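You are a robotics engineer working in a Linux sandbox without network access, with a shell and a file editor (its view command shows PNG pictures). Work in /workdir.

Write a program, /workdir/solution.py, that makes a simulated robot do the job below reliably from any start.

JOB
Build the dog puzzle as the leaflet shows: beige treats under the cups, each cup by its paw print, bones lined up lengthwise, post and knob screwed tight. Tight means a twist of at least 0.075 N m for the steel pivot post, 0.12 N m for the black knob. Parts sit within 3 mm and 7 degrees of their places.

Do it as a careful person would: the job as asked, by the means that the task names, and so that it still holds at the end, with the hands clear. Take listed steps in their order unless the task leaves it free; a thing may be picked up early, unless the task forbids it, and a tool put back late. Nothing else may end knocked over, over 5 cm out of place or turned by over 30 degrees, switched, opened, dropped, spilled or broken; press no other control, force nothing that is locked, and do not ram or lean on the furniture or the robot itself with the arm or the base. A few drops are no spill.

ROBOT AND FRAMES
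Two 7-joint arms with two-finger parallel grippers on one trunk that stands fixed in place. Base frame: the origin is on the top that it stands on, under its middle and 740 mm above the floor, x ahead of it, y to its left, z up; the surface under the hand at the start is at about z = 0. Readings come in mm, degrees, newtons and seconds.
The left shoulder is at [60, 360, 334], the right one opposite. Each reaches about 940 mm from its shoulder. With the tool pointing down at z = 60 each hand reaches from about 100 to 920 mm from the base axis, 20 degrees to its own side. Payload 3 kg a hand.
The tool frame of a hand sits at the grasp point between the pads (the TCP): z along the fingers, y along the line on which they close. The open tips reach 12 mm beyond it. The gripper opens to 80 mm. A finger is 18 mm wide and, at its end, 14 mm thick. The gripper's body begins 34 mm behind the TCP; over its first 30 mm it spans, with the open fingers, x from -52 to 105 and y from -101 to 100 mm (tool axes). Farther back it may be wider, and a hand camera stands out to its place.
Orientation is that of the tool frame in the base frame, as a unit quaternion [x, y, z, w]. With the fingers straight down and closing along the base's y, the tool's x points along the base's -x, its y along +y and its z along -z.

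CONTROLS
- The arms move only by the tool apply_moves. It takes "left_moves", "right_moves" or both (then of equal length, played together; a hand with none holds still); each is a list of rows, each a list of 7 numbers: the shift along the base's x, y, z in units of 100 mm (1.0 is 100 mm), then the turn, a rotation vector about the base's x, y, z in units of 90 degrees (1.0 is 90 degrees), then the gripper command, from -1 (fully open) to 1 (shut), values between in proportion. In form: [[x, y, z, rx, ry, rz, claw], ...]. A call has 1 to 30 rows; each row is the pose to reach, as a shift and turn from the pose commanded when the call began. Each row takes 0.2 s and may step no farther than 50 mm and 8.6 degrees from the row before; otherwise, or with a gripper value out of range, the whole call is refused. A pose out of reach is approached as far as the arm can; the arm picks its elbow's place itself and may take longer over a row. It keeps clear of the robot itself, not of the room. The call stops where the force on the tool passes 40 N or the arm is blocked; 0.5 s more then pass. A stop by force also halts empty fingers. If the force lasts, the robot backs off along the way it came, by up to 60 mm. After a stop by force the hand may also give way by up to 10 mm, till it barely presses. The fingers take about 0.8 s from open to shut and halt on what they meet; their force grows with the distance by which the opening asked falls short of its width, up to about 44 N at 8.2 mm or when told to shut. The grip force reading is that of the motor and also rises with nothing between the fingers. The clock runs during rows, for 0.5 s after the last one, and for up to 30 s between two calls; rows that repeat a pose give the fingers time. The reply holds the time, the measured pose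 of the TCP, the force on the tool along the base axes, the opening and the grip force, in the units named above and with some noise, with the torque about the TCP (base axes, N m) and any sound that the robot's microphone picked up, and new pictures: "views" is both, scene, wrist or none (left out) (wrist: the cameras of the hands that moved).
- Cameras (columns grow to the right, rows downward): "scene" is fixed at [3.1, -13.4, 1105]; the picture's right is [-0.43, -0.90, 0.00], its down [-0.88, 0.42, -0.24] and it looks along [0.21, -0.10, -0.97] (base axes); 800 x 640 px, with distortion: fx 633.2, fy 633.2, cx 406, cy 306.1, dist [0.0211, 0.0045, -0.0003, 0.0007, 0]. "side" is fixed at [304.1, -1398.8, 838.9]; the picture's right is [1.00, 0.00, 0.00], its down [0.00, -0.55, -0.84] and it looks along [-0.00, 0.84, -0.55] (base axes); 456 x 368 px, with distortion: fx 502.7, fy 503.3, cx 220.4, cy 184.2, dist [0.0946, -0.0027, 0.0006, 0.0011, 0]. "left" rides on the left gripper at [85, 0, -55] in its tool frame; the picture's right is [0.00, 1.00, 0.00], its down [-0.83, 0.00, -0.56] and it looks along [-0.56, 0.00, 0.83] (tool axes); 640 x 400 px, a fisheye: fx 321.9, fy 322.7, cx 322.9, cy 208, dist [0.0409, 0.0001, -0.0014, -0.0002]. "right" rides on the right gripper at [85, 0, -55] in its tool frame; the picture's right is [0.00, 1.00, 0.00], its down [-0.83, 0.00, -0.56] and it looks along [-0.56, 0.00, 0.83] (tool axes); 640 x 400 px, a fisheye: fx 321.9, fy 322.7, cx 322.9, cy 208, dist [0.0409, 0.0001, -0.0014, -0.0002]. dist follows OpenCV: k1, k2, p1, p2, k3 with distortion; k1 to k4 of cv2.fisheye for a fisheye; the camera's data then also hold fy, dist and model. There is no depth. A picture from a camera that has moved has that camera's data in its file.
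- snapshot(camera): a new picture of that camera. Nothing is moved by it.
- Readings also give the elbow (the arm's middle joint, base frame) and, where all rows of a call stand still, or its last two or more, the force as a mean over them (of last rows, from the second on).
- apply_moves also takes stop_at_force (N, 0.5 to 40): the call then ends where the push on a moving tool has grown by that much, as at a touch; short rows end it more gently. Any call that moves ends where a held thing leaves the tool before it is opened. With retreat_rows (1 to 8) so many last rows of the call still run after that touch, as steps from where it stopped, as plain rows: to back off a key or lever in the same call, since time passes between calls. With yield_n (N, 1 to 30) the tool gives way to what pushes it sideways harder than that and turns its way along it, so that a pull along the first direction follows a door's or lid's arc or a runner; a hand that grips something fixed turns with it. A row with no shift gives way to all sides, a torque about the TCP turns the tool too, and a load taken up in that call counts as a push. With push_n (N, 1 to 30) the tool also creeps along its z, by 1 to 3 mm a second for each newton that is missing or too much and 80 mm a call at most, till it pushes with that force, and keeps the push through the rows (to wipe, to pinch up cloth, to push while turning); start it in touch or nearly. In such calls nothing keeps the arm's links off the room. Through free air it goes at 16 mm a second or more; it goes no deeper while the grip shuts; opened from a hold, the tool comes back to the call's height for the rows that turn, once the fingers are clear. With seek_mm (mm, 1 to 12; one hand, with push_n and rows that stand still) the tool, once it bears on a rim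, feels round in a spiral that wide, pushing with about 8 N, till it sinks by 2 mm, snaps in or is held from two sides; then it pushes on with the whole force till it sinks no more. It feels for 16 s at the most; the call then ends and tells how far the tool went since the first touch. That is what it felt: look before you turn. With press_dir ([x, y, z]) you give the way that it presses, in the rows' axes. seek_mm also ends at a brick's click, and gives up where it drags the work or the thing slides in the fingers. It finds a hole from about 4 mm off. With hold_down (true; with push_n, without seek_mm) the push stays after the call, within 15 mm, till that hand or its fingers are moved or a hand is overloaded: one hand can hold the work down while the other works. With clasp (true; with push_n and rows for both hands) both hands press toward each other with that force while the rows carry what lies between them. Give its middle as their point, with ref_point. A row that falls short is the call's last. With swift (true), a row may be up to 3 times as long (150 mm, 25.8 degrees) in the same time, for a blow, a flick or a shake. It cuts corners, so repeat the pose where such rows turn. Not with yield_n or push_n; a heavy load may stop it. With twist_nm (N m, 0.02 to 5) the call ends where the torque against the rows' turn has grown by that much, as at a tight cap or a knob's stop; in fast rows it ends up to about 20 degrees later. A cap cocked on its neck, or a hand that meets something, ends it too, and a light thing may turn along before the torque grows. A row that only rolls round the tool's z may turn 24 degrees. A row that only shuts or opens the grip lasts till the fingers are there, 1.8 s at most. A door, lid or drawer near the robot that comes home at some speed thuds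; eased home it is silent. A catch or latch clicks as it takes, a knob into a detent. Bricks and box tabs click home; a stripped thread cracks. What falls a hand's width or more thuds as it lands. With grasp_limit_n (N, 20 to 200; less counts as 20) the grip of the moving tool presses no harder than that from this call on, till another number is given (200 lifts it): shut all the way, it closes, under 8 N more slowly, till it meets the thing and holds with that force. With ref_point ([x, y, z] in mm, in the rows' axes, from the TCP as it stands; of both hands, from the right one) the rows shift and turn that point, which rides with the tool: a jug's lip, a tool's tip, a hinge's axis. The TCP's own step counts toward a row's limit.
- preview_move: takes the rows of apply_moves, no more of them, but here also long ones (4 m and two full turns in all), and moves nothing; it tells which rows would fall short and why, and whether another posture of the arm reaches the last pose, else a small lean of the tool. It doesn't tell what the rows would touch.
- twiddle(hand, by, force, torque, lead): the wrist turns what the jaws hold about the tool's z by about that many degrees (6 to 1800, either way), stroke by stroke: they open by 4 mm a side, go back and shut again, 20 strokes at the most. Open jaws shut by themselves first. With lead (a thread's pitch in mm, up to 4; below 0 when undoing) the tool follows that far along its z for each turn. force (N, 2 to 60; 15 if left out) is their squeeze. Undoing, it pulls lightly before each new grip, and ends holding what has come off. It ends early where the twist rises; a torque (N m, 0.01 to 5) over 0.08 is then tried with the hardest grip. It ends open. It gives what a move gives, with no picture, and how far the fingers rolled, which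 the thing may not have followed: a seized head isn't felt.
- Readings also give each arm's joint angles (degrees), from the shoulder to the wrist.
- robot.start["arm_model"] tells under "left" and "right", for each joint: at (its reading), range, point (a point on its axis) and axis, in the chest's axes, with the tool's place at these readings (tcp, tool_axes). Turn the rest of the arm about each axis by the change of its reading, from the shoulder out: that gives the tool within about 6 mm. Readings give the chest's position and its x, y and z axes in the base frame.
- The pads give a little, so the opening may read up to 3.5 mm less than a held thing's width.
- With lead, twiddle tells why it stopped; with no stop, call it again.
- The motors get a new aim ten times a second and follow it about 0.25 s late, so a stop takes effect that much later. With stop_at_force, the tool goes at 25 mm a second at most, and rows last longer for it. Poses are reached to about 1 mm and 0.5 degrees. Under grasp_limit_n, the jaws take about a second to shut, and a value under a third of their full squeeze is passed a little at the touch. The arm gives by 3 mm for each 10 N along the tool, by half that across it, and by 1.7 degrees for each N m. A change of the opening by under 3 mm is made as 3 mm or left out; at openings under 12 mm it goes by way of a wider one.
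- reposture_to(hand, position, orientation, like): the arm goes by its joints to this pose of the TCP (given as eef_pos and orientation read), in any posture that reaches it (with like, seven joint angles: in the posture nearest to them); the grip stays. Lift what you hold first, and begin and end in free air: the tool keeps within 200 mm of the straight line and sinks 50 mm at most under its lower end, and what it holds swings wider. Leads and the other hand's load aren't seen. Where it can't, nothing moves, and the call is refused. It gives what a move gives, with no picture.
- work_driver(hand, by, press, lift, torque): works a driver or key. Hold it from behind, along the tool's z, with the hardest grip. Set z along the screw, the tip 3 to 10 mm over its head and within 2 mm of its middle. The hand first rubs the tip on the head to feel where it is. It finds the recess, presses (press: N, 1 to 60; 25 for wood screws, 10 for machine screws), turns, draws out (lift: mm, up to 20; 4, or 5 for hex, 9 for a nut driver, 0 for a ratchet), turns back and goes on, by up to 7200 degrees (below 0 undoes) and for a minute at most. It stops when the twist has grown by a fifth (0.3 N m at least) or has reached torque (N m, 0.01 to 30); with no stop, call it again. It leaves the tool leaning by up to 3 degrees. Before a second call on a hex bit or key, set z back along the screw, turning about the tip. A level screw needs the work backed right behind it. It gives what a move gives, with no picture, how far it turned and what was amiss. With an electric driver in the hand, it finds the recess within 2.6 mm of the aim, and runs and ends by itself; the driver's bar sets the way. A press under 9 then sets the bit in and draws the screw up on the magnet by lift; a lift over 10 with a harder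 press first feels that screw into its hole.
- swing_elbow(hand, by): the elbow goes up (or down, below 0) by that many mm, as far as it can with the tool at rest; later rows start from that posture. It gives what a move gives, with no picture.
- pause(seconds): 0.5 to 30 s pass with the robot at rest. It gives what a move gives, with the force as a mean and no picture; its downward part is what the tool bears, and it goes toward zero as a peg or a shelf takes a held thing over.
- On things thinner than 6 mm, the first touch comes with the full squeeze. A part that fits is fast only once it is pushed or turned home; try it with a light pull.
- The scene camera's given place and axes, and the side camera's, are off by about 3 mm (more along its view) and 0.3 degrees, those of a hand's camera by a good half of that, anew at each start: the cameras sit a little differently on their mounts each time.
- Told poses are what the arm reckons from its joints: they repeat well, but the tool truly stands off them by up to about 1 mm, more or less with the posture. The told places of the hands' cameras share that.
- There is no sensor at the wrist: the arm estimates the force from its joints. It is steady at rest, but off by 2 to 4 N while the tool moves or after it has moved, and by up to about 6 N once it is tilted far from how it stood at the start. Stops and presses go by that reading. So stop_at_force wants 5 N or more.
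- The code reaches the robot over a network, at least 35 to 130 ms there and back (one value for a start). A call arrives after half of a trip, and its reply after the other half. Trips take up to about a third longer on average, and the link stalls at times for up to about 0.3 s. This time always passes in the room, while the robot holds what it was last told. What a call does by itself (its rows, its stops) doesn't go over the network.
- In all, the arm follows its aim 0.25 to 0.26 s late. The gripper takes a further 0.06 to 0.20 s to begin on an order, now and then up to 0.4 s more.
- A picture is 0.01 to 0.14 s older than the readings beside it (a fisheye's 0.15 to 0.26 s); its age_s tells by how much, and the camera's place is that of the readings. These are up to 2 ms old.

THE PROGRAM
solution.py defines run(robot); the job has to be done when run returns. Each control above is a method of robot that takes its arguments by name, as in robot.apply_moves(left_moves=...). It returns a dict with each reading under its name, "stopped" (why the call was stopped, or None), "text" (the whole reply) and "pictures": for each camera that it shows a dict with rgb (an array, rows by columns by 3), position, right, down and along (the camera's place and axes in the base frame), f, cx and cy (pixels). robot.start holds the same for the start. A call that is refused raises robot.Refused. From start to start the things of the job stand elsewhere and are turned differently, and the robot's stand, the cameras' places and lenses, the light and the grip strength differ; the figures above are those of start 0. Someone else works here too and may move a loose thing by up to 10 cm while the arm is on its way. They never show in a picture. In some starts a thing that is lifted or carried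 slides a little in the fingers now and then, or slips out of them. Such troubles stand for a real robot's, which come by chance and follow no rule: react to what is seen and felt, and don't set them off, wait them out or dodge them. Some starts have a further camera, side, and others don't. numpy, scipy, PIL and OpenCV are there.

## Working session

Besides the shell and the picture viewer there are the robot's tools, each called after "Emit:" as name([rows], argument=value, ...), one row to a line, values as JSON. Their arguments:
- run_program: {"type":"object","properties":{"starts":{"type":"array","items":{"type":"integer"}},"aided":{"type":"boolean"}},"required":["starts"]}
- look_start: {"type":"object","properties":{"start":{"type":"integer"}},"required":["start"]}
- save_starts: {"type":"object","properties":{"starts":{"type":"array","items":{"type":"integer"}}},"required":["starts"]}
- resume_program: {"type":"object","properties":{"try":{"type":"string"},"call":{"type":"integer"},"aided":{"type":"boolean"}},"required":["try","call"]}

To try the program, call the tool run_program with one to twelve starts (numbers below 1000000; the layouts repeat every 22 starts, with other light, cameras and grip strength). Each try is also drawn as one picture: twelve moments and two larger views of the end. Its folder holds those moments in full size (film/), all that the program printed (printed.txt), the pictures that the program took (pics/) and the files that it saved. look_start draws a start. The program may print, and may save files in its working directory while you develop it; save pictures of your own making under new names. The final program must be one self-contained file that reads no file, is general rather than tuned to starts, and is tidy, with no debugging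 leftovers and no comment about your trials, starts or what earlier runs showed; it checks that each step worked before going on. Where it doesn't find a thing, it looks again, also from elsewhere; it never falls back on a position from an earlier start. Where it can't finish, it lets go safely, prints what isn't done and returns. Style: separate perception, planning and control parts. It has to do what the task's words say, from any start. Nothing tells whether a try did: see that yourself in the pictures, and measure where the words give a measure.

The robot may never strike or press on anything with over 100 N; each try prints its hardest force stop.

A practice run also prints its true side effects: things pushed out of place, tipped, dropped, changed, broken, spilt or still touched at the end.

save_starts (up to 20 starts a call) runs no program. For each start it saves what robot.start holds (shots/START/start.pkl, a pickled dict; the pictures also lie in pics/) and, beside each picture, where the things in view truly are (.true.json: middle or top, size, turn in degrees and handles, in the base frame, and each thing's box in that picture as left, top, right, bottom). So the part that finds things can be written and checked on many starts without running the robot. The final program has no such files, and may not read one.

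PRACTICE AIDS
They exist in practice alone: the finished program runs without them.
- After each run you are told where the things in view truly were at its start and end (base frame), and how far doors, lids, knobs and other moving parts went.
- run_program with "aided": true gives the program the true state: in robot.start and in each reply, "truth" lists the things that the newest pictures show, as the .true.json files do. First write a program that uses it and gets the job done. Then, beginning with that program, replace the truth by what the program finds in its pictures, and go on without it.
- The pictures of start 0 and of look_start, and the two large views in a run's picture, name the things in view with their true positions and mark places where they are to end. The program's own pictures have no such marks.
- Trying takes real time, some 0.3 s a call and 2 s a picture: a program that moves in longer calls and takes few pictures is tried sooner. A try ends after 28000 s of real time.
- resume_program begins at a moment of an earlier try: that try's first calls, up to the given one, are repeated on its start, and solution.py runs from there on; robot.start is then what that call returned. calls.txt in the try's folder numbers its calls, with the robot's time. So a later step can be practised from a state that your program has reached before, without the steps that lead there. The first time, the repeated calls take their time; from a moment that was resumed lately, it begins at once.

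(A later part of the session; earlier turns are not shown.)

```bash
cd /workdir && cat src/d_plan.py src/e_control.py
```

```text
PITCHES = (0, -8, 8, -16, 16, -24, 24, -31, 29, -38, -45)
FULL_OPENING = 80.0
HOVER = 75.0            # of the hand over its work, when it looks
WALL_GAP = 80.0         # the arms stay within this of the table's left edge
PARKED = {"left": tool_pose((400, 330, 600)), "right": tool_pose((400, -330, 600))}


class Obstacles:
    """What a hand and its arm must keep clear of while the other arm is parked."""

    def __init__(self, world, arms, ignoring=()):
        parts = [part for part in world.parts() if not any(
            part.kind is other.kind and apart(part.pose, other.pose) < 15 for other in ignoring)]
        self.shoulders = shoulders = [arm.kinematics.shoulder for arm in arms]
        things = np.vstack([world.leaflet, *(part.skin for part in parts)])
        self.points = np.vstack([robot_stand(shoulders), things])
        tall, (middles, radii) = things[things[:, 2] > 70][::7], stand_balls(shoulders)
        self.fixed = np.vstack([tall, middles]), np.r_[np.full(len(tall), 10), radii]
        self.parked = {arm: other.kinematics.balls(other.parked_posture) for arm, other in zip(arms, arms[::-1])}
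        self.wall = world.left_edge + WALL_GAP

    def room(self, tools, opening, load=None, station=None):
        """The least gap round the hand, and round a load (points in tool axes), at each of these poses.

        At a station, what lies lower than the finger tips doesn't count against the fingers,
        and what stands on its axis (the post, under a part that goes over it) not at all.
        """
        boxes, points = hand_boxes(opening), self.points
        if load is not None:
            boxes = np.vstack([boxes, [[load.min(0), load.max(0)]]])
        if station is not None:
            points = points[length(points[:, :2] - origin(station.pose)[:2]) > 8]
        spread = np.vstack([corners(box) * (1, side, 1) for box in boxes[0 if station is None else 2:] for side in (1, -1)])
        gaps = []
        for tool in tools:
            near = points[abs(points - carry(tool, (0, 0, -60))).max(1) < 170]
            gap = box_gaps((near - origin(tool)) @ tool[:3, :3], boxes)
            if station is not None:
                gap[near[:, 2] < tool[2, 3] - tip_drop(pitch_of(tool)) - 0.5, :2] = np.inf
            outer = carry(tool, spread)
            gaps.append(min(gap.min(initial=60), outer[:, 2].min(), self.wall - outer[:, 1].max()))
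        return np.array(gaps)

    def arm_room(self, arm, postures):
        """For each posture, the least gap between the arm and the other arm or the room."""
        middles, radii = arm.kinematics.balls(postures)
        lower = Kinematics.LOWER_ARM
        gaps = [(np.minimum(self.wall - middles[..., 1], middles[..., 2] - 45) - radii)[:, lower].min(1)]
        for link, (others, other_radii) in ((lower, self.fixed), (slice(None), self.parked[arm])):
            distances = length(middles[:, link, None] - np.expand_dims(others, -3))
            gaps.append((distances - radii[link, None] - other_radii).min((1, 2)))
        return np.min(gaps, 0)


def shortage(value, wanted, least):
    """A cost that grows from 0 at the wanted value to 10 at the least one, and forbids what is below."""
    return np.where(value < least, np.inf, 10 * np.clip((wanted - value) / (wanted - least), 0, 1) ** 2)


@dataclass(frozen=True)
class Grip:
    """How the hand takes a part.  The closing fingers bring it to their middle and square it up."""
    width: float            # between the pads
    pitch: float
    offset: float = 0.0     # of the TCP from the part's middle, along the pads
    side: float = 0.0       # and across them
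    skew: float = 0.0

    @property
    def closed(self):
        return Grip(self.width, self.pitch, self.offset)

    @property
    def cost(self):
        return min(abs(self.offset), 6) + abs(self.side) / 2 + abs(self.skew) / 2


def list_grips(kind, rough=False):
    """The grips for a kind of part.  Rough ones will do where it is only shifted on the table."""
    width = kind.grip_width
    grips = [Grip(width, pitch) for pitch in PITCHES]
    if kind.shape.period and rough:
        grips += [Grip(LOBE_WIDTH, pitch, offset) for pitch in PITCHES for offset in (-LOBE, LOBE)]
        grips += [Grip(width, pitch, skew=skew) for pitch in PITCHES for skew in (-22, 22)]
    elif not kind.shape.period and kind is not POST:
        side = (FULL_OPENING - 2 * kind.shape.radius) / 2 - 3.5
        grips += [Grip(width, pitch, offset, way * side) for pitch in (13, 20, 25, 29) for offset, way in ((-6, 0), (-9, -1), (-9, 1))]
    return grips


@dataclass
class Stance:
    """A pose of the tool at its work, and the arm's posture over it."""
    cost: float
    tool: np.ndarray
    posture: np.ndarray


@dataclass
class Station:
    """Where a part is to be taken or set down, told by the part's pose there."""
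    kind: Kind
    pose: np.ndarray
    gap: float = 7.0        # between the part and each open finger

    def opening(self, grip):
        return FULL_OPENING if grip.side or grip.skew else grip.width + 2 * self.gap

    def tools(self, grip):
        """The poses in which the tool can hold the part here."""
        yaws = yaw_of(self.pose) + np.array([0.0, 180.0]) if self.kind.shape.period else np.arange(0, 360, 5 if grip.side else 15)
        places = carry(self.pose, self.kind.tip_height * UP) + tip_drop(grip.pitch) * UP
        aside = np.exp(1j * np.radians(yaws)) * complex(grip.offset, grip.side)
        return tool_poses(places + np.c_[aside.real, aside.imag, 0 * yaws], yaws + grip.skew, grip.pitch)

    def stances(self, arm, grip, obstacles):
        """The stances that the arm can take here with this grip, the cheapest first."""
        tools, kinematics = self.tools(grip), arm.kinematics
        load = carry(inverse(tools[0]) @ self.pose, self.kind.shape.skin)
        if box_gaps(load, hand_boxes(self.opening(grip))[0 if grip.skew else 2:]).min() < 3:
            return []
        cramps = 2 * shortage(obstacles.room(tools, self.opening(grip), station=self), 15, 2.5)
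        tools, cramps = tools[cramps < np.inf], cramps[cramps < np.inf]
        if not len(tools):
            return []
        near_base = min(length(origin(self.pose)[:2] - shoulder[:2]) for shoulder in obstacles.shoulders) < 330
        branches = BRANCHES if near_base else BRANCHES[:1]
        goals = np.tile(tools, (len(branches), 1, 1))
        low = kinematics.solve(goals, np.repeat(branches, len(tools), 0))
        high = kinematics.follow(low, raised(goals, HOVER))
        costs = np.tile(cramps, len(branches)) + abs(low[:, 2]) / 14 + abs(low[:, 4]) // 110 * 12 + shortage(np.minimum(
            kinematics.leeway(low, goals), kinematics.leeway(high, raised(goals, HOVER))), 15, 3)
        open_ = costs < np.inf
        if open_.any():
            costs[open_] += shortage(np.minimum(*(obstacles.arm_room(arm, part[open_]) for part in (low, high))), 25, 2)
        best = costs.reshape(len(branches), -1).argmin(0) * len(tools) + np.arange(len(tools))
        return sorted((Stance(costs[k], goals[k], high[k]) for k in best if costs[k] < np.inf), key=lambda stance: stance.cost)


@dataclass
class Transfer:
    """A way for one arm to bring a part from one station to another."""
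    cost: float
    arm: "Arm"
    grip: Grip
    pick: Stance
    place: Stance


def list_transfers(arms, source, target, obstacles, grips):
    """Yields the transfers between two stations that reach and obstacles allow, the cheapest first."""
    lean_cost = 0.8 if target.kind in (POST, KNOB) else 0.25
    choices = [(lean_cost * abs(grip.pitch) + grip.cost + 2 * arm.parked, arm, grip)
               for arm in arms for grip in grips]
    waiting = []
    for base, arm, grip in sorted(choices, key=lambda choice: choice[0]):
        while waiting and waiting[0].cost <= base:
            yield waiting.pop(0)
        picks = source.stances(arm, grip, obstacles)
        places = target.stances(arm, grip.closed, obstacles) if picks else []
        for pick in picks if places else []:
            ends = [Transfer(base + pick.cost + place.cost + travel_cost(arm.joints, pick.posture, place.posture),
                             arm, grip, pick, place) for place in places]
            waiting += sorted(ends, key=lambda transfer: transfer.cost)[::3 if len(ends) > 4 else 1][:3]
        waiting.sort(key=lambda transfer: transfer.cost)
    yield from waiting


def travel_cost(*postures):
    return abs(np.diff(postures, axis=0)).max(1).sum() / 80


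def retreats(arm, posture, shoulders):
    """Postures on the way from this one up and into the open: (the distance gone, the postures passed)."""
    kinematics = arm.kinematics
    tool = kinematics.chain(posture[None])[0][0]
    from_base = min(((origin(tool) - shoulder) * (1, 1, 0) for shoulder in shoulders), key=length)
    to_middle = np.array([380, np.clip(tool[1, 3], -150, 150), tool[2, 3]]) - origin(tool)
    way_out = unit(from_base if length(from_base) < 280 else to_middle)
    yield 0, []
    for rise, pull in ((50, 0), (40, 70), (110, 0), (100, 130), (60, 200), (200, 100)):
        goal = shifted(tool, rise * UP + pull * way_out)[None]
        via = kinematics.follow(posture[None], goal, 12)
        if kinematics.leeway(via, goal)[0] > 1:
            yield rise + pull, [via[0]]


def plan_route(arm, start, goal, obstacles, opening, load=None):
    """Postures to pass, each along a straight line in the joints, from one posture to another.  None if no way is clear."""
    def gaps(postures):
        tools = arm.kinematics.chain(postures)[0]
        return np.c_[obstacles.room(tools, opening, load), obstacles.arm_room(arm, postures)]

    def clear(one, other):
        key = one.tobytes(), other.tobytes()
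        if key not in known:
            postures = np.linspace(one, other, 3 + int(length((other - one) * (1, 1, 1, 1, 0.5, 0.5, 0.25)) / 2.5))
            nearness = np.stack([np.exp(-abs(postures - end).max(1, keepdims=True) / 40) for end in (start, goal)])
            wanted = np.array([25, 8]) - (nearness * lacks[:, None]).max(0)
            known[key] = all((gaps(postures[k::4]) > wanted[k::4]).all() for k in range(3, -1, -1) if k < len(postures))
        return known[key]

    known, lacks = {}, np.maximum(np.array([25, 8]) + 3 - gaps(np.array([start, goal])), 0) * 1.3
    detours = itertools.product(*(retreats(arm, end, obstacles.shoulders) for end in (start, goal)))
    for (_, outward), (_, inward) in sorted(detours, key=lambda pair: pair[0][0] + pair[1][0]):
        route = [start, *outward, *inward, goal]
        if all(clear(one, other) for one, other in zip(route, route[1:])):
            return route[1:]
    return None


def gentle_legs(kinematics, start, end):
    """A straight move of the joints, cut into legs on which the tool neither strays nor sags much."""
    places = origin(kinematics.chain(np.linspace(start, end, 9))[0])
    stray = length(places - np.linspace(places[0], places[-1], 9)).max()
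    if stray < 110 and min(places[0, 2], places[-1, 2]) - places[:, 2].min() < 25:
        return [end]
    middle = (start + end) / 2
    return gentle_legs(kinematics, start, middle) + gentle_legs(kinematics, middle, end)


def staging_stations(kind, source, world, arms, obstacles):
    """Free places on the table where one arm can set a part down for either arm to take up, the handiest first."""
    spots = lattice(np.arange(170, 520, 25), origin(world.board.pose)[1] + np.arange(-550, 451, 25))
    low = obstacles.points[obstacles.points[:, 2] < 110, :2]
    stations = []
    for yaw in (0, 45, 90, 135) if kind.shape.period else (0,):
        outline = carry(upright((0, 0, 0), yaw), lifted(kind.shape.outline[::6], 0))[:, :2]
        for spot in spots:
            near = low[abs(low - spot).max(1) < kind.shape.radius + 45]
            gap = length(near[:, None] - spot - np.vstack([outline, (0, 0)])).min(initial=45)
            if gap > 22 and BARE_BOARD.depth(carry(inverse(world.board.pose), [(*spot, 0)]))[0] < 0:
                strain = sum(((length(spot - arm.kinematics.shoulder[:2]) - 520) / 120) ** 2 for arm in arms)
                cost = strain + (45 - gap) / 5 + length(spot - origin(source.pose)[:2]) / 300
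                stations.append((cost, Station(kind, upright((*spot, 0), yaw), 5.0)))
    return [station for _, station in sorted(stations, key=lambda pair: pair[0])]


def lookouts(arms, spot, height, obstacles):
    """The arms and stances for looking down at a spot on the table from this height, the handiest first."""
    found = []
    for arm, (aside, pitch) in itertools.product(arms, ((0, -15), (110, 0))):
        yaws = np.arange(0, 360, 30.0)
        tools = tool_poses(lifted(spot + circle(aside, len(yaws)), height), yaws, pitch)
        postures = arm.kinematics.solve(tools)
        costs = (shortage(arm.kinematics.leeway(postures, tools), 20, 8) + shortage(obstacles.arm_room(arm, postures), 40, 12)
                 + shortage(obstacles.room(tools, FULL_OPENING), 50, 25) + aside / 30 + 4 * arm.parked)
        found += [(arm, Stance(cost + travel_cost(arm.joints, posture), tool, posture))
                  for cost, tool, posture in zip(costs, tools, postures) if cost < np.inf]
    return sorted(found, key=lambda pair: pair[1].cost)


# =============================================================================
# Control
# =============================================================================


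class Setback(Exception):
    """A step didn't work; it may be tried again."""


class Dropped(Setback):
    """The part left the fingers."""


def slipped(stopped):
    return "left the tool" in (stopped or "")


class Body:
    """The robot as a whole: its last readings, its two arms, and the calls that move them."""

    def __init__(self, robot):
        self.robot, self.readings = robot, robot.start
        self.arms = [Arm(self, side) for side in ("left", "right")]

    def call(self, control, **arguments):
        try:
            self.readings = getattr(self.robot, control)(**arguments)
        except self.robot.Refused as refusal:
            raise Setback(f"{control} was refused: {refusal}") from refusal
        return self.readings

    def play(self, ways, look=False, **guards):
        """Run the arms through these poses, a row to each.  Returns why that was stopped, or None."""
        count = max(map(len, ways.values()))
        ways = {arm: way + way[-1:] * (count - len(way) + 2 * look) for arm, way in ways.items()}
        while True:
            size = min(arm.rows_in_reach(way) for arm, way in ways.items())
            final = size == len(next(iter(ways.values())))
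            moves = {arm.side + "_moves": arm.rows(way[:size]) for arm, way in ways.items()}
            stopped = self.call("apply_moves", **moves, **guards, views="wrist" if look and final else "none")["stopped"]
            short = [arm for arm, way in ways.items() if not arm.arrived(way[size - 1], stopped or "push_n" in guards)]
            if slipped(stopped):
                raise Dropped("the part slipped out of the fingers")
            if short and not stopped and "push_n" not in guards:
                stopped = "the arm fell short"
            if stopped or final:
                return stopped
            ways = {arm: way[size:] for arm, way in ways.items()}

    def view(self, picture, mount=NO_MOUNT_ERROR, cast=None, riding=None):
        """A picture as a view, with the robot itself ruled out."""
        view = View(picture, mount, cast)
        view.cover_balls(*stand_balls([arm.kinematics.shoulder for arm in self.arms]))
        for arm in self.arms:
            (middles,), radii = arm.kinematics.balls(arm.joints)
            links = Kinematics.UPPER_ARM if arm is riding else slice(None)
            view.cover_balls(middles[links], radii[links])
            boxes = hand_boxes(arm.width)
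            slices = [np.array([(-23, y, -50), (23, y + 34, -36)]) for y in np.arange(-102, 102, 34)]
            boxes = [*boxes[:2], *(boxes[:2] * (1, -1, 1)), *(slices if arm is riding else boxes[2:])]
            for box in boxes:
                view.cover(carry(arm.pose, corners(box)))
        return view


class Arm:
    """One arm with its hand and its camera."""

    def __init__(self, body, side):
        self.body, self.side = body, side
        self.kinematics = Kinematics(body.readings, side)
        self.parked_posture = self.kinematics.solve(PARKED[side][None])[0]
        self.aim = self.pose
        self.opening = FULL_OPENING
        self.mount, self.cast = NO_MOUNT_ERROR, None

    def reading(self, name):
        return self.body.readings[f"{self.side}_{name}"]

    @property
    def pose(self):
        return frame(self.reading("eef_pos"), Rotation.from_quat(self.reading("orientation")).as_rotvec(degrees=True))

    @property
    def joints(self):
        return np.array(self.reading("joint angles"), float)

    @property
    def width(self):
        return self.reading("gripper_width")

    @property
    def parked(self):
        return length(origin(self.aim) - origin(PARKED[self.side])) < 30

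    def rows(self, way):
        claw = 1 - 2 * self.opening / FULL_OPENING
        return [np.r_[shift / 100, turn / 90, claw].tolist() for shift, turn in (motion(self.aim, pose) for pose in way)]

    def rows_in_reach(self, way):
        """How many of these poses fit into one call."""
        turns = [length(motion(self.aim, pose)[1]) for pose in way[:30]]
        return next((k for k, turn in enumerate(turns) if turn > 165), len(turns))

    def arrived(self, aim, interrupted):
        """Keep track of the commanded pose, which the rows count from, and tell whether the tool got there."""
        there = max(map(length, motion(aim, self.pose))) < 4
        self.aim = between(aim, self.pose, 0.4) if there and not interrupted else self.pose
        return there

    def way(self, poses, step=45.0):
        """The rows for a path, which rests for one row at each sharp corner."""
        way, before = [], self.aim
        for pose, after in zip(poses, [*poses[1:], poses[-1]]):
            way += stepped(before, [pose], step, 8.0)
            come, go = origin(pose) - origin(before), origin(after) - origin(pose)
            if min(length(come), length(go)) > 3 and unit(come) @ unit(go) < 0.5:
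                way.append(pose)
            before = pose
        return way

    def go(self, *poses, step=45.0, look=False):
        """Move through free air; with look, return the view from there."""
        stopped = self.body.play({self: self.way(poses, step)}, look)
        if stopped:
            raise Setback(f"the {self.side} arm was stopped: {stopped}")
        return self.last_view() if look else None

    def feel(self, pose, step=2.0, force=6.0):
        """Move slowly and stop at a touch.  Returns whether something was touched."""
        return bool(self.body.play({self: self.way([pose], step)}, stop_at_force=force))

    def seek(self, reach, force):
        """Press down and feel round for a hole."""
        self.body.play({self: [self.aim] * 3}, push_n=force, seek_mm=reach, press_dir=[0, 0, -1])

    def set_fingers(self, opening, force=None):
        self.opening = opening
        self.body.play({self: [self.aim] * 2}, **({"grasp_limit_n": force} if force else {}))

    def last_view(self):
        view = self.body.view(self.body.readings["pictures"][self.side], self.mount, self.cast, self)
        self.cast = view.cast = view.find_cast() if self.cast is None else self.cast
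        return view

    def look(self):
        self.body.play({self: [self.aim]}, look=True)
        return self.last_view()

    def leeway_at(self, pose):
        """The room left to the joints if the tool went straight to this pose."""
        return self.kinematics.leeway(self.kinematics.follow(self.joints[None], pose[None]), pose[None])[0]

    def can_reach(self, pose):
        """Whether the robot's own preview finds the straight way to this pose in reach."""
        return "fall short" not in self.body.robot.preview_move(**{self.side + "_moves": self.rows([pose])})["text"]

    def swing(self, route, goal):
        """Move by the joints through these postures; the last one stands for the goal."""
        legs = [leg for start, end in zip([self.joints, *route], route) for leg in gentle_legs(self.kinematics, start, end)]
        for posture, pose in zip(legs, [*self.kinematics.chain(np.array(legs))[0][:-1], goal]):
            q0, t0 = self.joints, self.body.readings["time_s"]
            stopped = self.body.call("reposture_to", hand=self.side, position=origin(pose).tolist(), like=posture.tolist(),
                                     orientation=Rotation.from_matrix(pose[:3, :3]).as_quat().tolist())["stopped"]
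            if abs(self.joints - posture).max() > 8: note("SWING", self.joints - posture, posture - q0, self.body.readings["time_s"] - t0)
            if not self.arrived(pose, stopped) or stopped:
                raise (Dropped if slipped(stopped) else Setback)(f"the {self.side} arm was stopped: {stopped}")

    def twiddle(self, by, torque):
        """Screw what is between the fingers downward.  Returns whether it came tight, and how far it was turned."""
        reply = self.body.call("twiddle", hand=self.side, by=by, force=20, torque=torque, lead=THREAD_PITCH)
        self.aim, self.opening = self.pose, self.width
        return "rose to the torque" in (reply["stopped"] or "") + reply["text"]
```

```bash
cd /workdir && cat src/f_job.py dev/harness.py mk.sh
```

```text
# =============================================================================
# The job
# =============================================================================

POST_SHAFT = Turned([(6, 30), (6, 101.8), (4, 102), (4, 113.4)])     # what shows of it above its block
POST_END = Turned([(4, 0), (4, 11.8), (6, 12), (6, 70)])             # what shows of it below the fingers
LOWEST_OVER_POST = POST_TOP - 46        # for the finger tips, before the palm meets the post
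ATTEMPTS = 3


@dataclass
class Seat:
    """A place in the puzzle.  Its heights are those of the part's foot over the table."""
    kind: Kind
    base: Kind          # the board, or the bone with the pocket
    spot: tuple         # in the base's axes
    entry: float        # where the part could first touch something
    release: float      # where it is let go
    rest: float         # where it comes to lie
    torque: float = 0.0

    def pose(self, z, base_pose):
        top = self.base.shape.height
        return upright(carry(base_pose, (*self.spot, top)) + (z - base_pose[2, 3] - top) * UP, yaw_of(base_pose))


def leaflet_steps(cups):
    """The seats in the leaflet's order."""
    def over_post(kind, rest):
        return Seat(kind, BOARD, (0, 0), POST_TOP, max(rest, LOWEST_OVER_POST - kind.tip_height), rest)

    def pockets(bone, top):
        return [Seat(BROWN, bone, pocket, top, top + 1.5 - BROWN.tip_height, top - 16) for pocket in POCKETS]

    return [*(Seat(BEIGE, BOARD, well, BOARD_TOP, BOARD_TOP + 1.5 - BEIGE.tip_height, 14.5) for well in WELLS),
            *(Seat(cup, BOARD, well, BOARD_TOP, 23, 23) for well, cup in zip(WELLS, cups)),
            Seat(POST, BOARD, (0, 0), BOARD_TOP, 21.8, 18.1, torque=0.14),
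            over_post(SPACER, 30.5),
            over_post(ORANGE, 45), *pockets(ORANGE, 65),
            over_post(TEAL, 66), *pockets(TEAL, 86),
            over_post(WHITE, 87.5),
            over_post(COLLAR, 102),
            Seat(KNOB, BOARD, (0, 0), POST_TOP, 125.5, 119, torque=0.2)]


@dataclass
class Load:
    """A part in a hand: its pose in the tool's axes, and where it is bound for."""
    kind: Kind
    arm: Arm
    grip: Grip
    hold: np.ndarray
    station: Station
    place: Stance

    @property
    def skin(self):
        return carry(self.hold, self.kind.shape.skin)


class Builder:
    """Finds the parts and fits them, one after the other."""

    def __init__(self, robot):
        self.body = Body(robot)
        self.arms = self.body.arms
        self.world, self.cups, self.load = None, None, None
        self.out_of_reach, self.searches = [], 0

    # --- Looking over the table ----------------------------------------------

    def look_from(self, places, pitch=-34):
        """Both hands' views from these places high over the table, where the cameras point straight down."""
        stopped = self.body.play({arm: arm.way([tool_pose(place, 0, pitch)]) for arm, place in zip(self.arms, places)}, True)
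        if stopped:
            raise Setback(f"the arms were stopped: {stopped}")
        return [arm.last_view() for arm in self.arms]

    def survey(self):
        self.body.play({arm: arm.way([shifted(arm.aim, (-20, 0, max(0, 420 - arm.aim[2, 3])))]) for arm in self.arms})
        views = self.look_from([(400, 230, 420), (400, -230, 420)]) + self.look_from([(530, 310, 400), (530, -300, 400)])
        board = max((part for view in views for part in sight(view, BOARD)), key=lambda part: part.score).pose
        self.world = World(board, *find_surroundings(views, board))
        for arm in self.arms:
            arm.swing([arm.parked_posture], PARKED[arm.side])
        close_views = []
        for k, arm in enumerate(self.arms):
            close_views += self.calibrate_camera(arm)
            for view in views[k::2]:
                view.remount(arm.mount)
        self.cups = read_paws(close_views, self.world.board.pose)
        for view in views:
            self.world.observe(view)

    def calibrate_camera(self, arm):
        """Look at the board with the wrist at three turns; that tells how the camera truly sits."""
        shoulder = arm.kinematics.shoulder[:2]
        outward = origin(self.world.board.pose)[:2] - shoulder
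        place = shoulder + unit(outward) * np.clip(length(outward), 350, 700)
        bearing = np.degrees(np.arctan2(outward[1], outward[0])) + (45 if arm.side == "right" else -45)
        views = []
        for turn in (-110, 0, 110):
            self.travel(arm, tool_pose((*place, 230), bearing + turn))
            views.append(arm.look())
        fit = calibrate(views, self.world.board.pose)
        note("calib", arm.side, views[0].mount, fit.support, origin(fit.pose), yaw_of(fit.pose))
        arm.mount = views[0].mount
        self.world.move_board(fit.pose)
        return views

    def look_at(self, spot, height):
        """A view of a spot on the table in a list, which is empty if no arm can get over it."""
        for arm, stance in lookouts(self.arms, spot, height, self.obstacles())[:4]:
            if plan_route(arm, arm.joints, stance.posture, self.obstacles(), arm.width):
                self.travel(arm, stance.tool, stance.posture)
                return [arm.look()]
        return []

    # --- Getting about -------------------------------------------------------

    def obstacles(self, *ignoring):
        return Obstacles(self.world, self.arms, ignoring)

    def travel(self, arm, goal, posture=None, load=None):
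        """Bring a hand to a pose, with the other arm parked."""
        for other in self.arms:
            if other is not arm and not other.parked:
                self.park(other)
        posture = arm.kinematics.solve(goal[None])[0] if posture is None else posture
        route = plan_route(arm, arm.joints, posture, self.obstacles(), arm.width, load)
        if route is None:
            raise Setback(f"the {arm.side} arm has no clear way")
        arm.swing(route, goal)

    def park(self, arm):
        route = plan_route(arm, arm.joints, arm.parked_posture, self.obstacles(), arm.width)
        if route is None:
            raise Setback(f"the {arm.side} arm has no clear way to its rest")
        arm.swing(route, PARKED[arm.side])

    def workable(self, source, target, grips, patience=30):
        """The best transfer that has clear ways and hasn't been found out of reach before, or None."""
        without_part, with_part, blocked = self.obstacles(source), self.obstacles(), list(self.out_of_reach)
        for transfer in list_transfers(self.arms, source, target, without_part, grips):
            arm, pick, place = transfer.arm, transfer.pick, transfer.place
            if len(blocked) > len(self.out_of_reach) + patience:
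                break
            if any(owner is arm and max(map(length, motion(tool, end.tool))) < 5 for owner, tool in blocked for end in (pick, place)):
                continue
            load = carry(inverse(place.tool) @ target.pose, source.kind.shape.skin)
            if not plan_route(arm, arm.joints, pick.posture, with_part, max(arm.width, source.opening(transfer.grip))):
                note("no way there", arm.side, heading(pick.tool), transfer.grip)
                blocked.append((arm, pick.tool))
            elif not plan_route(arm, pick.posture, place.posture, without_part, transfer.grip.width, load):
                note("no way on", arm.side, heading(pick.tool), transfer.grip, heading(place.tool))
                blocked.append((None, place.tool))
            else:
                return transfer
        return None

    def plan(self, parts, target):
        """One of these parts, with its transfer to the target or, failing that, to a better place to take it from."""
        kind, grips = target.kind, list_grips(target.kind)
        parts = sorted(parts, key=lambda part: (-min(230, *(apart(part.pose, frame(arm.kinematics.shoulder)) for arm in self.arms)),
                                                apart(part.pose, target.pose)))
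        for part in parts:
            transfer = self.workable(Station(kind, part.pose), target, grips)
            if transfer:
                return part, transfer, target
        for part in parts if kind is not POST else []:
            source, obstacles = Station(kind, part.pose), self.obstacles(part)
            picks = [grip for grip in list_grips(kind, True) if any(source.stances(arm, grip, obstacles) for arm in self.arms)]
            for station in staging_stations(kind, source, self.world, self.arms, obstacles)[:60:3] if picks else []:
                if any(list_transfers(self.arms, Station(kind, station.pose), target, obstacles, grips)):
                    transfer = self.workable(source, station, picks, 5)
                    if transfer:
                        return part, transfer, station
        raise Setback(f"no arm can take the {kind.name} where it lies")

    # --- Taking a part -------------------------------------------------------

    def find(self, kind):
        """The loose parts of a kind.  If none is known, the table is searched, from where the hand is outward."""
        if not self.world.best(kind):
            hand = min((arm.pose for arm in self.arms), key=lambda pose: pose[2, 3])
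            spots = lattice((170, 400, 600), self.world.board.pose[1, 3] + np.arange(-500, 501, 250))
            self.searches += 1
            spots = spots + circle(50, 3)[self.searches % 3]
            for spot in [origin(hand)[:2], *sorted(spots, key=lambda spot: length(spot - origin(hand)[:2]))]:
                for view in self.look_at(spot, 240):
                    self.world.observe(view, around(frame((*spot, 0)), 300))
                note("search", kind.name, spot, [origin(p.pose) for p in self.world.best(kind)])
                if self.world.best(kind):
                    break
            else:
                raise Setback(f"no {kind.name} is in sight")
        return self.world.best(kind)

    def approach(self, target):
        """Bring a hand over a part for this target, till a close look finds it where it was expected."""
        kind = target.kind
        for _ in range(10):
            expected, transfer, station = self.plan(self.find(kind), target)
            arm, pick = transfer.arm, transfer.pick
            note("plan", kind.name, origin(expected.pose), arm.side, transfer.cost, heading(pick.tool), transfer.grip, pick.posture,
                 heading(transfer.place.tool), "direct" if station is target else origin(station.pose))
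            self.travel(arm, raised(pick.tool, HOVER), pick.posture)
            arm.opening = Station(kind, expected.pose).opening(transfer.grip)
            view = arm.look()
            expected.score /= 2
            self.world.observe(view, around(expected.pose, 130))
            part = min(self.world.best(kind), key=lambda part: apart(part.pose, expected.pose), default=None)
            if part is None:
                continue
            grasp = self.regrasp(pick.tool, expected.pose, part)
            note("seen", origin(part.pose), part.score, apart(part.pose, expected.pose), part is expected)
            if apart(grasp, pick.tool) > 10 or self.obstacles(part).room([grasp], arm.opening, station=part)[0] < 2:
                continue
            if arm.can_reach(grasp):
                pick.tool = grasp
                return transfer, station, part, view
            self.out_of_reach.append((arm, grasp))
        raise Setback(f"the {kind.name} doesn't stay put")

    @staticmethod
    def regrasp(grasp, old_pose, part):
        """The same grasp on the part where it is now."""
        turn = wrapped(yaw_of(part.pose) - yaw_of(old_pose), 180) if part.kind.shape.period else 0
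        old, new = (carry(pose, (part.kind.tip_height + 12) * UP) * (1, 1, 0) for pose in (old_pose, part.pose))
        return upright(new, turn) @ shifted(grasp, -old)

    def measure_post(self, arm, post, view):
        """The post leans in its block; a second view from the side tells how."""
        above = arm.aim
        side = max((shifted(above, way * 70 * above[:3, 1] + 10 * UP) for way in (-1, 1)),
                   key=lambda pose: min(arm.leeway_at(pose), self.obstacles().room([pose], arm.opening)[0]))
        views = [view, arm.go(side, look=True)]
        arm.go(above)
        guesses = [post.pose @ frame(turn=(*lean, 0)) for lean in ((0, 0), *circle(2.0, 6))]
        fit = max((align(views, POST_SHAFT, guess, (1, 1, 0.5, 2, 2, 0)) for guess in guesses), key=lambda fit: fit.support)
        note("post", origin(fit.pose), tilt_of(fit.pose), carry(fit.pose, (0, 0, 84)), fit.support)
        return Part(POST, fit.pose)

    def take(self, target):
        """Grip a part for this target and lift it."""
        transfer, station, part, view = self.approach(target)
        arm, grasp, kind, seen = transfer.arm, transfer.pick.tool, part.kind, part
        if kind is POST:
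            seen = self.measure_post(arm, part, view)
            grasp = self.regrasp(grasp, part.pose, seen)
        arm.go(raised(grasp, kind.shape.height - kind.tip_height + 8), step=25)
        if self.body.play({arm: arm.way([grasp], 4)}, look=True, stop_at_force=8):
            raise Setback(f"the fingers met something on their way down to the {kind.name}")
        shape, close = POST_SHAFT if kind is POST else kind.shape, arm.last_view()
        if kind is not POST:
            seen = Part(kind, align([view, close], shape, part.pose, (3, 3, 1, 0, 0, 3 if shape.period else 0)).pose)
        last = check_fit([close], shape, seen.pose)
        note("bottom", origin(seen.pose), last.support, last.shown, carry(inverse(arm.pose), origin(seen.pose)))
        if last.support < 0.4:
            raise Setback(f"the {kind.name} isn't between the fingers")
        hold = self.centred(kind, inverse(arm.pose) @ seen.pose)
        arm.set_fingers(0, kind.grip_force)
        note("grip", arm.width, arm.reading("finger_force"))
        if abs(arm.width - transfer.grip.width + 1.5) > 3.5:
            raise Setback(f"the fingers missed the {kind.name}")
        self.world.forget(part)
        self.world.post_in_block &= kind is not POST
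        self.load = Load(kind, arm, transfer.grip, hold, station, transfer.place)
        arm.go(raised(arm.aim, 30), step=10)
        arm.go(raised(arm.aim, HOVER - 30), step=25)

    @staticmethod
    def centred(kind, hold):
        """Where a part ends up between the pads once they have closed on it, with its x square to them."""
        axis = unit(hold[:3, 2] * (1, 0, 1))
        middle = carry(hold, (kind.tip_height + 12) * UP) * (1, 0, 1)
        centred = frame(middle - (kind.tip_height + 12) * axis)
        centred[:3, :3] = np.stack([np.cross((0, 1, 0), axis), (0, 1, 0), axis], 1)
        return centred

    # --- Setting a part down -------------------------------------------------

    def bring(self):
        """Carry the load over its place and see how it is held now.  Returns the view without it."""
        load = self.load
        arm, kind = load.arm, load.kind
        self.travel(arm, raised(load.place.tool, HOVER), load.place.posture, load.skin)
        view = arm.look()
        shape = POST_END if kind is POST else kind.shape
        fit = align([view], shape, arm.pose @ load.hold, (0.6, 0.3, 2.5, 0.3, 1.0, 0.5 if shape.period else 0))
        change = inverse(arm.pose @ load.hold) @ fit.pose
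        note("held", origin(change), motion(np.eye(4), change)[1], fit.support, fit.shown, arm.width)
        if fit.support > 0.4:
            load.hold = inverse(arm.pose) @ fit.pose
        return view.without([carry(arm.pose, load.skin)])

    def locate(self, view, base):
        """Measure the board, or a bone on it, in a close view."""
        others = [part.skin for part in self.world.parts() if part is not base and part.skin[:, 2].max() > base.skin[:, 2].max()]
        shape = PRINTED_BOARD if base.kind is BOARD else base.kind.shape
        fit = align([view.without(others)], shape, base.pose, (3, 3, 1, 0.2, 0.2, 1.5), (5, 3, 2, 1, 1))
        note("base", base.kind.name, origin(fit.pose) - origin(base.pose), yaw_of(fit.pose) - yaw_of(base.pose), fit.support, fit.shown)
        if fit.support < 0.4:
            raise Setback(f"the {base.kind.name} isn't where it was")
        if base.kind is BOARD:
            self.world.move_board(fit.pose)
        return fit.pose

    def lower(self, seat, base_pose):
        """Lower the load into its seat, feeling for the way in where it is caught."""
        arm, hold = self.load.arm, self.load.hold

        def tool_at(z):
            pose = seat.pose(z, base_pose)
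            turn = heading(arm.aim) - heading(pose @ inverse(hold))
            return pose @ upright((0, 0, 0), 180 * np.round(turn / 180) if seat.kind.shape.period else turn) @ inverse(hold)

        bottom = tool_at(seat.release)
        arm.go(tool_at(seat.entry + 7), step=20)
        by_touch = seat.release <= seat.rest or seat.torque > 0
        for _ in range(4):
            left = arm.pose[2, 3] - bottom[2, 3]
            touched = arm.feel(raised(arm.aim, -left - 3 * by_touch), 2.5)
            left = arm.pose[2, 3] - bottom[2, 3]
            note("lower", touched, left, origin(arm.pose) - origin(bottom), arm.reading("wrist_force"))
            if left < 3.5:
                return
            arm.seek(4, 8)
            note("seek", origin(arm.pose) - origin(bottom), self.body.readings["stopped"])
        raise Setback(f"the {seat.kind.name} doesn't go in")

    def let_go(self, arm):
        """Open the fingers, lift the hand clear and look."""
        arm.set_fingers(arm.width + 11)
        self.load = None
        arm.go(raised(arm.aim, 30), step=12)
        return arm.go(raised(arm.aim, HOVER - 30), step=25, look=True)

    def set_down(self):
        """Stand the load on the table."""
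        load = self.load
        self.bring()
        load.arm.go(raised(load.place.tool, 8), step=20)
        load.arm.feel(raised(load.place.tool, -2))
        self.world.loose.append(Part(load.kind, load.station.pose, 0.5))
        self.world.observe(self.let_go(load.arm), around(load.station.pose, 60))

    def screw(self, arm, seat, base_pose):
        """Screw the part that stands started in its thread down tight."""
        kind = seat.kind
        arm.set_fingers(kind.grip_width + 8)
        self.load = None
        arm.go(tool_pose((*origin(seat.pose(0, base_pose))[:2], arm.aim[2, 3]), heading(arm.aim)), step=5)
        for _ in range(8):
            tight = arm.twiddle(720, seat.torque)
            r = self.body.readings
            note("twiddle", tight, r.get("fingers rolled"), r["stopped"], origin(arm.pose), heading(arm.pose), arm.joints)
            if tight:
                return
        raise Setback(f"the {kind.name} doesn't come tight")

    def put_in(self, seat):
        """Fit the load into its seat and see that it sits there."""
        arm, kind = self.load.arm, seat.kind
        base_pose = self.locate(self.bring(), self.world.built(seat.base))
        self.lower(seat, base_pose)
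        if seat.torque:
            self.screw(arm, seat, base_pose)
        part = Part(kind, seat.pose(seat.rest, self.world.built(seat.base).pose))
        self.world.fitted.append(part)
        view = self.let_go(arm)
        fit = align([view], kind.shape, seat.pose(seat.rest, base_pose), (2, 2, 2, 0, 0, 4 if kind.shape.period else 0))
        note("rest", kind.name, origin(fit.pose) - origin(seat.pose(seat.rest, base_pose)), yaw_of(fit.pose) - yaw_of(base_pose), fit.support, fit.shown)
        if kind.shape.period:
            part.pose = upright(origin(part.pose), yaw_of(fit.pose))

    # --- The leaflet's steps -------------------------------------------------

    def recover(self, setback):
        """After a setback, lift the working hand clear and see how things lie now."""
        if isinstance(setback, Dropped):
            self.load = None
        for arm in self.arms:
            if not arm.parked:
                if not self.load:
                    arm.set_fingers(min(max(arm.width + 10, arm.opening), FULL_OPENING))
                view = arm.go(raised(arm.aim, np.clip(200 - arm.aim[2, 3], 0, 120)), step=20, look=True)
                self.world.observe(view, around(arm.pose, 250))

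    def fit(self, seat):
        """Do one step of the leaflet, trying again after a setback."""
        setbacks = 0
        while setbacks < ATTEMPTS:
            try:
                target = Station(seat.kind, seat.pose(seat.release, self.world.built(seat.base).pose), 4.0)
                if not self.load:
                    self.take(target)
                if self.load.station.pose[2, 3] > 1:
                    return self.put_in(seat)
                self.set_down()
            except Setback as setback:
                print(setback)
                setbacks += 1
                self.recover(setback)
        raise Setback(f"the {seat.kind.name} is not fitted")

    def build(self):
        self.survey()
        for seat in leaflet_steps(self.cups):
            self.fit(seat)
        for arm in self.arms:
            self.park(arm)


def run(robot):
    Builder(robot).build()


# ---------------- dev harness (not part of the final program) ----------------
import pickle as _pickle, time as _time, traceback as _tb
_LOG = []; _REC = []; _STATE = {'n': 0, 't': 0}
def _fmt(v):
    if isinstance(v, (np.ndarray, list, tuple)):
        try: return '[' + ' '.join(f'{float(x):.1f}' for x in np.ravel(v)) + ']'
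        except Exception: return str(v)
    if isinstance(v, (float, np.floating)): return f'{v:.2f}'
    return str(v)
def note(*a):
    _LOG.append(f"#{_STATE['n']} t{_STATE['t']:.0f} " + ' '.join(_fmt(v) for v in a))
class _Rec:
    def __init__(s, r): s._r = r; s.start = r.start; s.Refused = r.Refused; _REC.append(('start', None, s._slim(r.start)))
    def _slim(s, rep):
        d = dict(rep); d['pictures'] = {c: {k: v for k, v in p.items() if k != 'rgb'} for c, p in (rep.get('pictures') or {}).items()}
        return d
    def __getattr__(s, name):
        f = getattr(s._r, name)
        def g(**kw):
            _STATE['n'] += 1
            try: rep = f(**kw)
            except s.Refused as e:
                _REC.append((name, kw, str(e))); note('REFUSED', name, str(e)[:200]); raise
            _STATE['t'] = rep.get('time_s', _STATE['t']); _REC.append((name, kw, s._slim(rep)))
            if name == 'preview_move' and 'every row' not in rep['text']: note('   pv:', rep['text'][:230])
            if name == 'apply_moves' and rep.get('stopped') and 'stop_at_force' not in kw: note('   stopped:', rep['stopped'])
            return rep
        return g
_KINDS = {k.name: k for k in (*LOOSE_KINDS, POST, BOARD)}
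_CHECK = []
def _plain(v):
    if isinstance(v, Part): return ('PART', {k: _plain(x) for k, x in vars(v).items()})
    if isinstance(v, Kind): return ('KIND', v.name)
    if isinstance(v, list): return [_plain(x) for x in v]
    return v.copy() if isinstance(v, np.ndarray) else v
def _rich(v):
    if isinstance(v, tuple) and len(v) == 2 and isinstance(v[0], str):
        return _KINDS[v[1]] if v[0] == 'KIND' else Part(**{k: _rich(x) for k, x in v[1].items()})
    return [_rich(x) for x in v] if isinstance(v, list) else v
def _restore(b, c):
    b.world = World(np.eye(4), 0, None); vars(b.world).update({k: _rich(v) for k, v in c['world'].items()}); b.cups = _rich(c['cups'])
    for a, d in zip(b.arms, c['arms']): vars(a).update(d)
_fit = Builder.fit; _STATE['step'] = 0; _STATE['from'] = 0; _STATE['to'] = 99
def _fit_saved(self, seat):
    k = _STATE['step']; _STATE['step'] += 1
    if not _STATE['from'] <= k <= _STATE['to']: return
    _CHECK.append(dict(step=k, call=_STATE['n'], world={a: _plain(v) for a, v in vars(self.world).items()}, cups=_plain(list(self.cups)),
                       arms=[{a: getattr(arm, a) for a in ('aim', 'opening', 'mount', 'cast')} for arm in self.arms], start=_STATE['start']))
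    note('STEP', k, seat.kind.name)
    return _fit(self, seat)
Builder.fit = _fit_saved
def _run(robot):
    _STATE['start'] = _REC[0][2]
    if RESUME:
        c = [c for c in _pickle.load(open(f'/workdir/runs/{RESUME[0]}/check.pkl', 'rb')) if c['step'] == RESUME[1]][0]
        now = robot.start; robot.start = _STATE['start'] = c['start']; _STATE['from'] = RESUME[1]; _STATE['to'] = (RESUME + (99,))[2]
        _REC[0] = ('start', None, dict(c['start'], pictures=_REC[0][2]['pictures'])); _REC.extend([('skipped', None, {})] * c['call']); _STATE['n'] = c['call']
        def survey(self):
            self.body.readings = now; _restore(self, c)
            for a in self.arms: note('calib', a.side, a.mount)
        Builder.survey = survey
    _run0(robot)
_run0 = run
def run(robot):
    t0 = _time.time(); c0 = _time.process_time()
    import builtins
    def _print(*a): note('PRINT', *a); builtins.print(*a)
    globals()['print'] = _print
    try: _run(_Rec(robot))
    except Exception:
        note('CRASH', _tb.format_exc()); builtins.print('CRASH', _tb.format_exc()[-400:])
    note('END real', _time.time() - t0, 'cpu', _time.process_time() - c0)
    open('log.txt', 'w').write('\n'.join(_LOG) + '\n'); _pickle.dump(_REC, open('rec.pkl', 'wb')); _pickle.dump(_CHECK, open('check.pkl', 'wb'))

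#!/bin/sh
# ./mk.sh [TRY STEP [LAST_STEP]]  (resume from a checkpoint)
cd /workdir && cat src/a_parts.py src/b_see.py src/c_kin.py src/d_plan.py src/e_control.py src/f_job.py > tmp/core.py && cat tmp/core.py dev/harness.py > solution.py
if [ -n "$1" ]; then echo "RESUME = ('$1', $2, ${3:-99})" >> solution.py; grep "STEP $2 " runs/$1/log.txt; else echo "RESUME = None" >> solution.py; fi
python3 -c "import solution" && wc -l tmp/core.py
```

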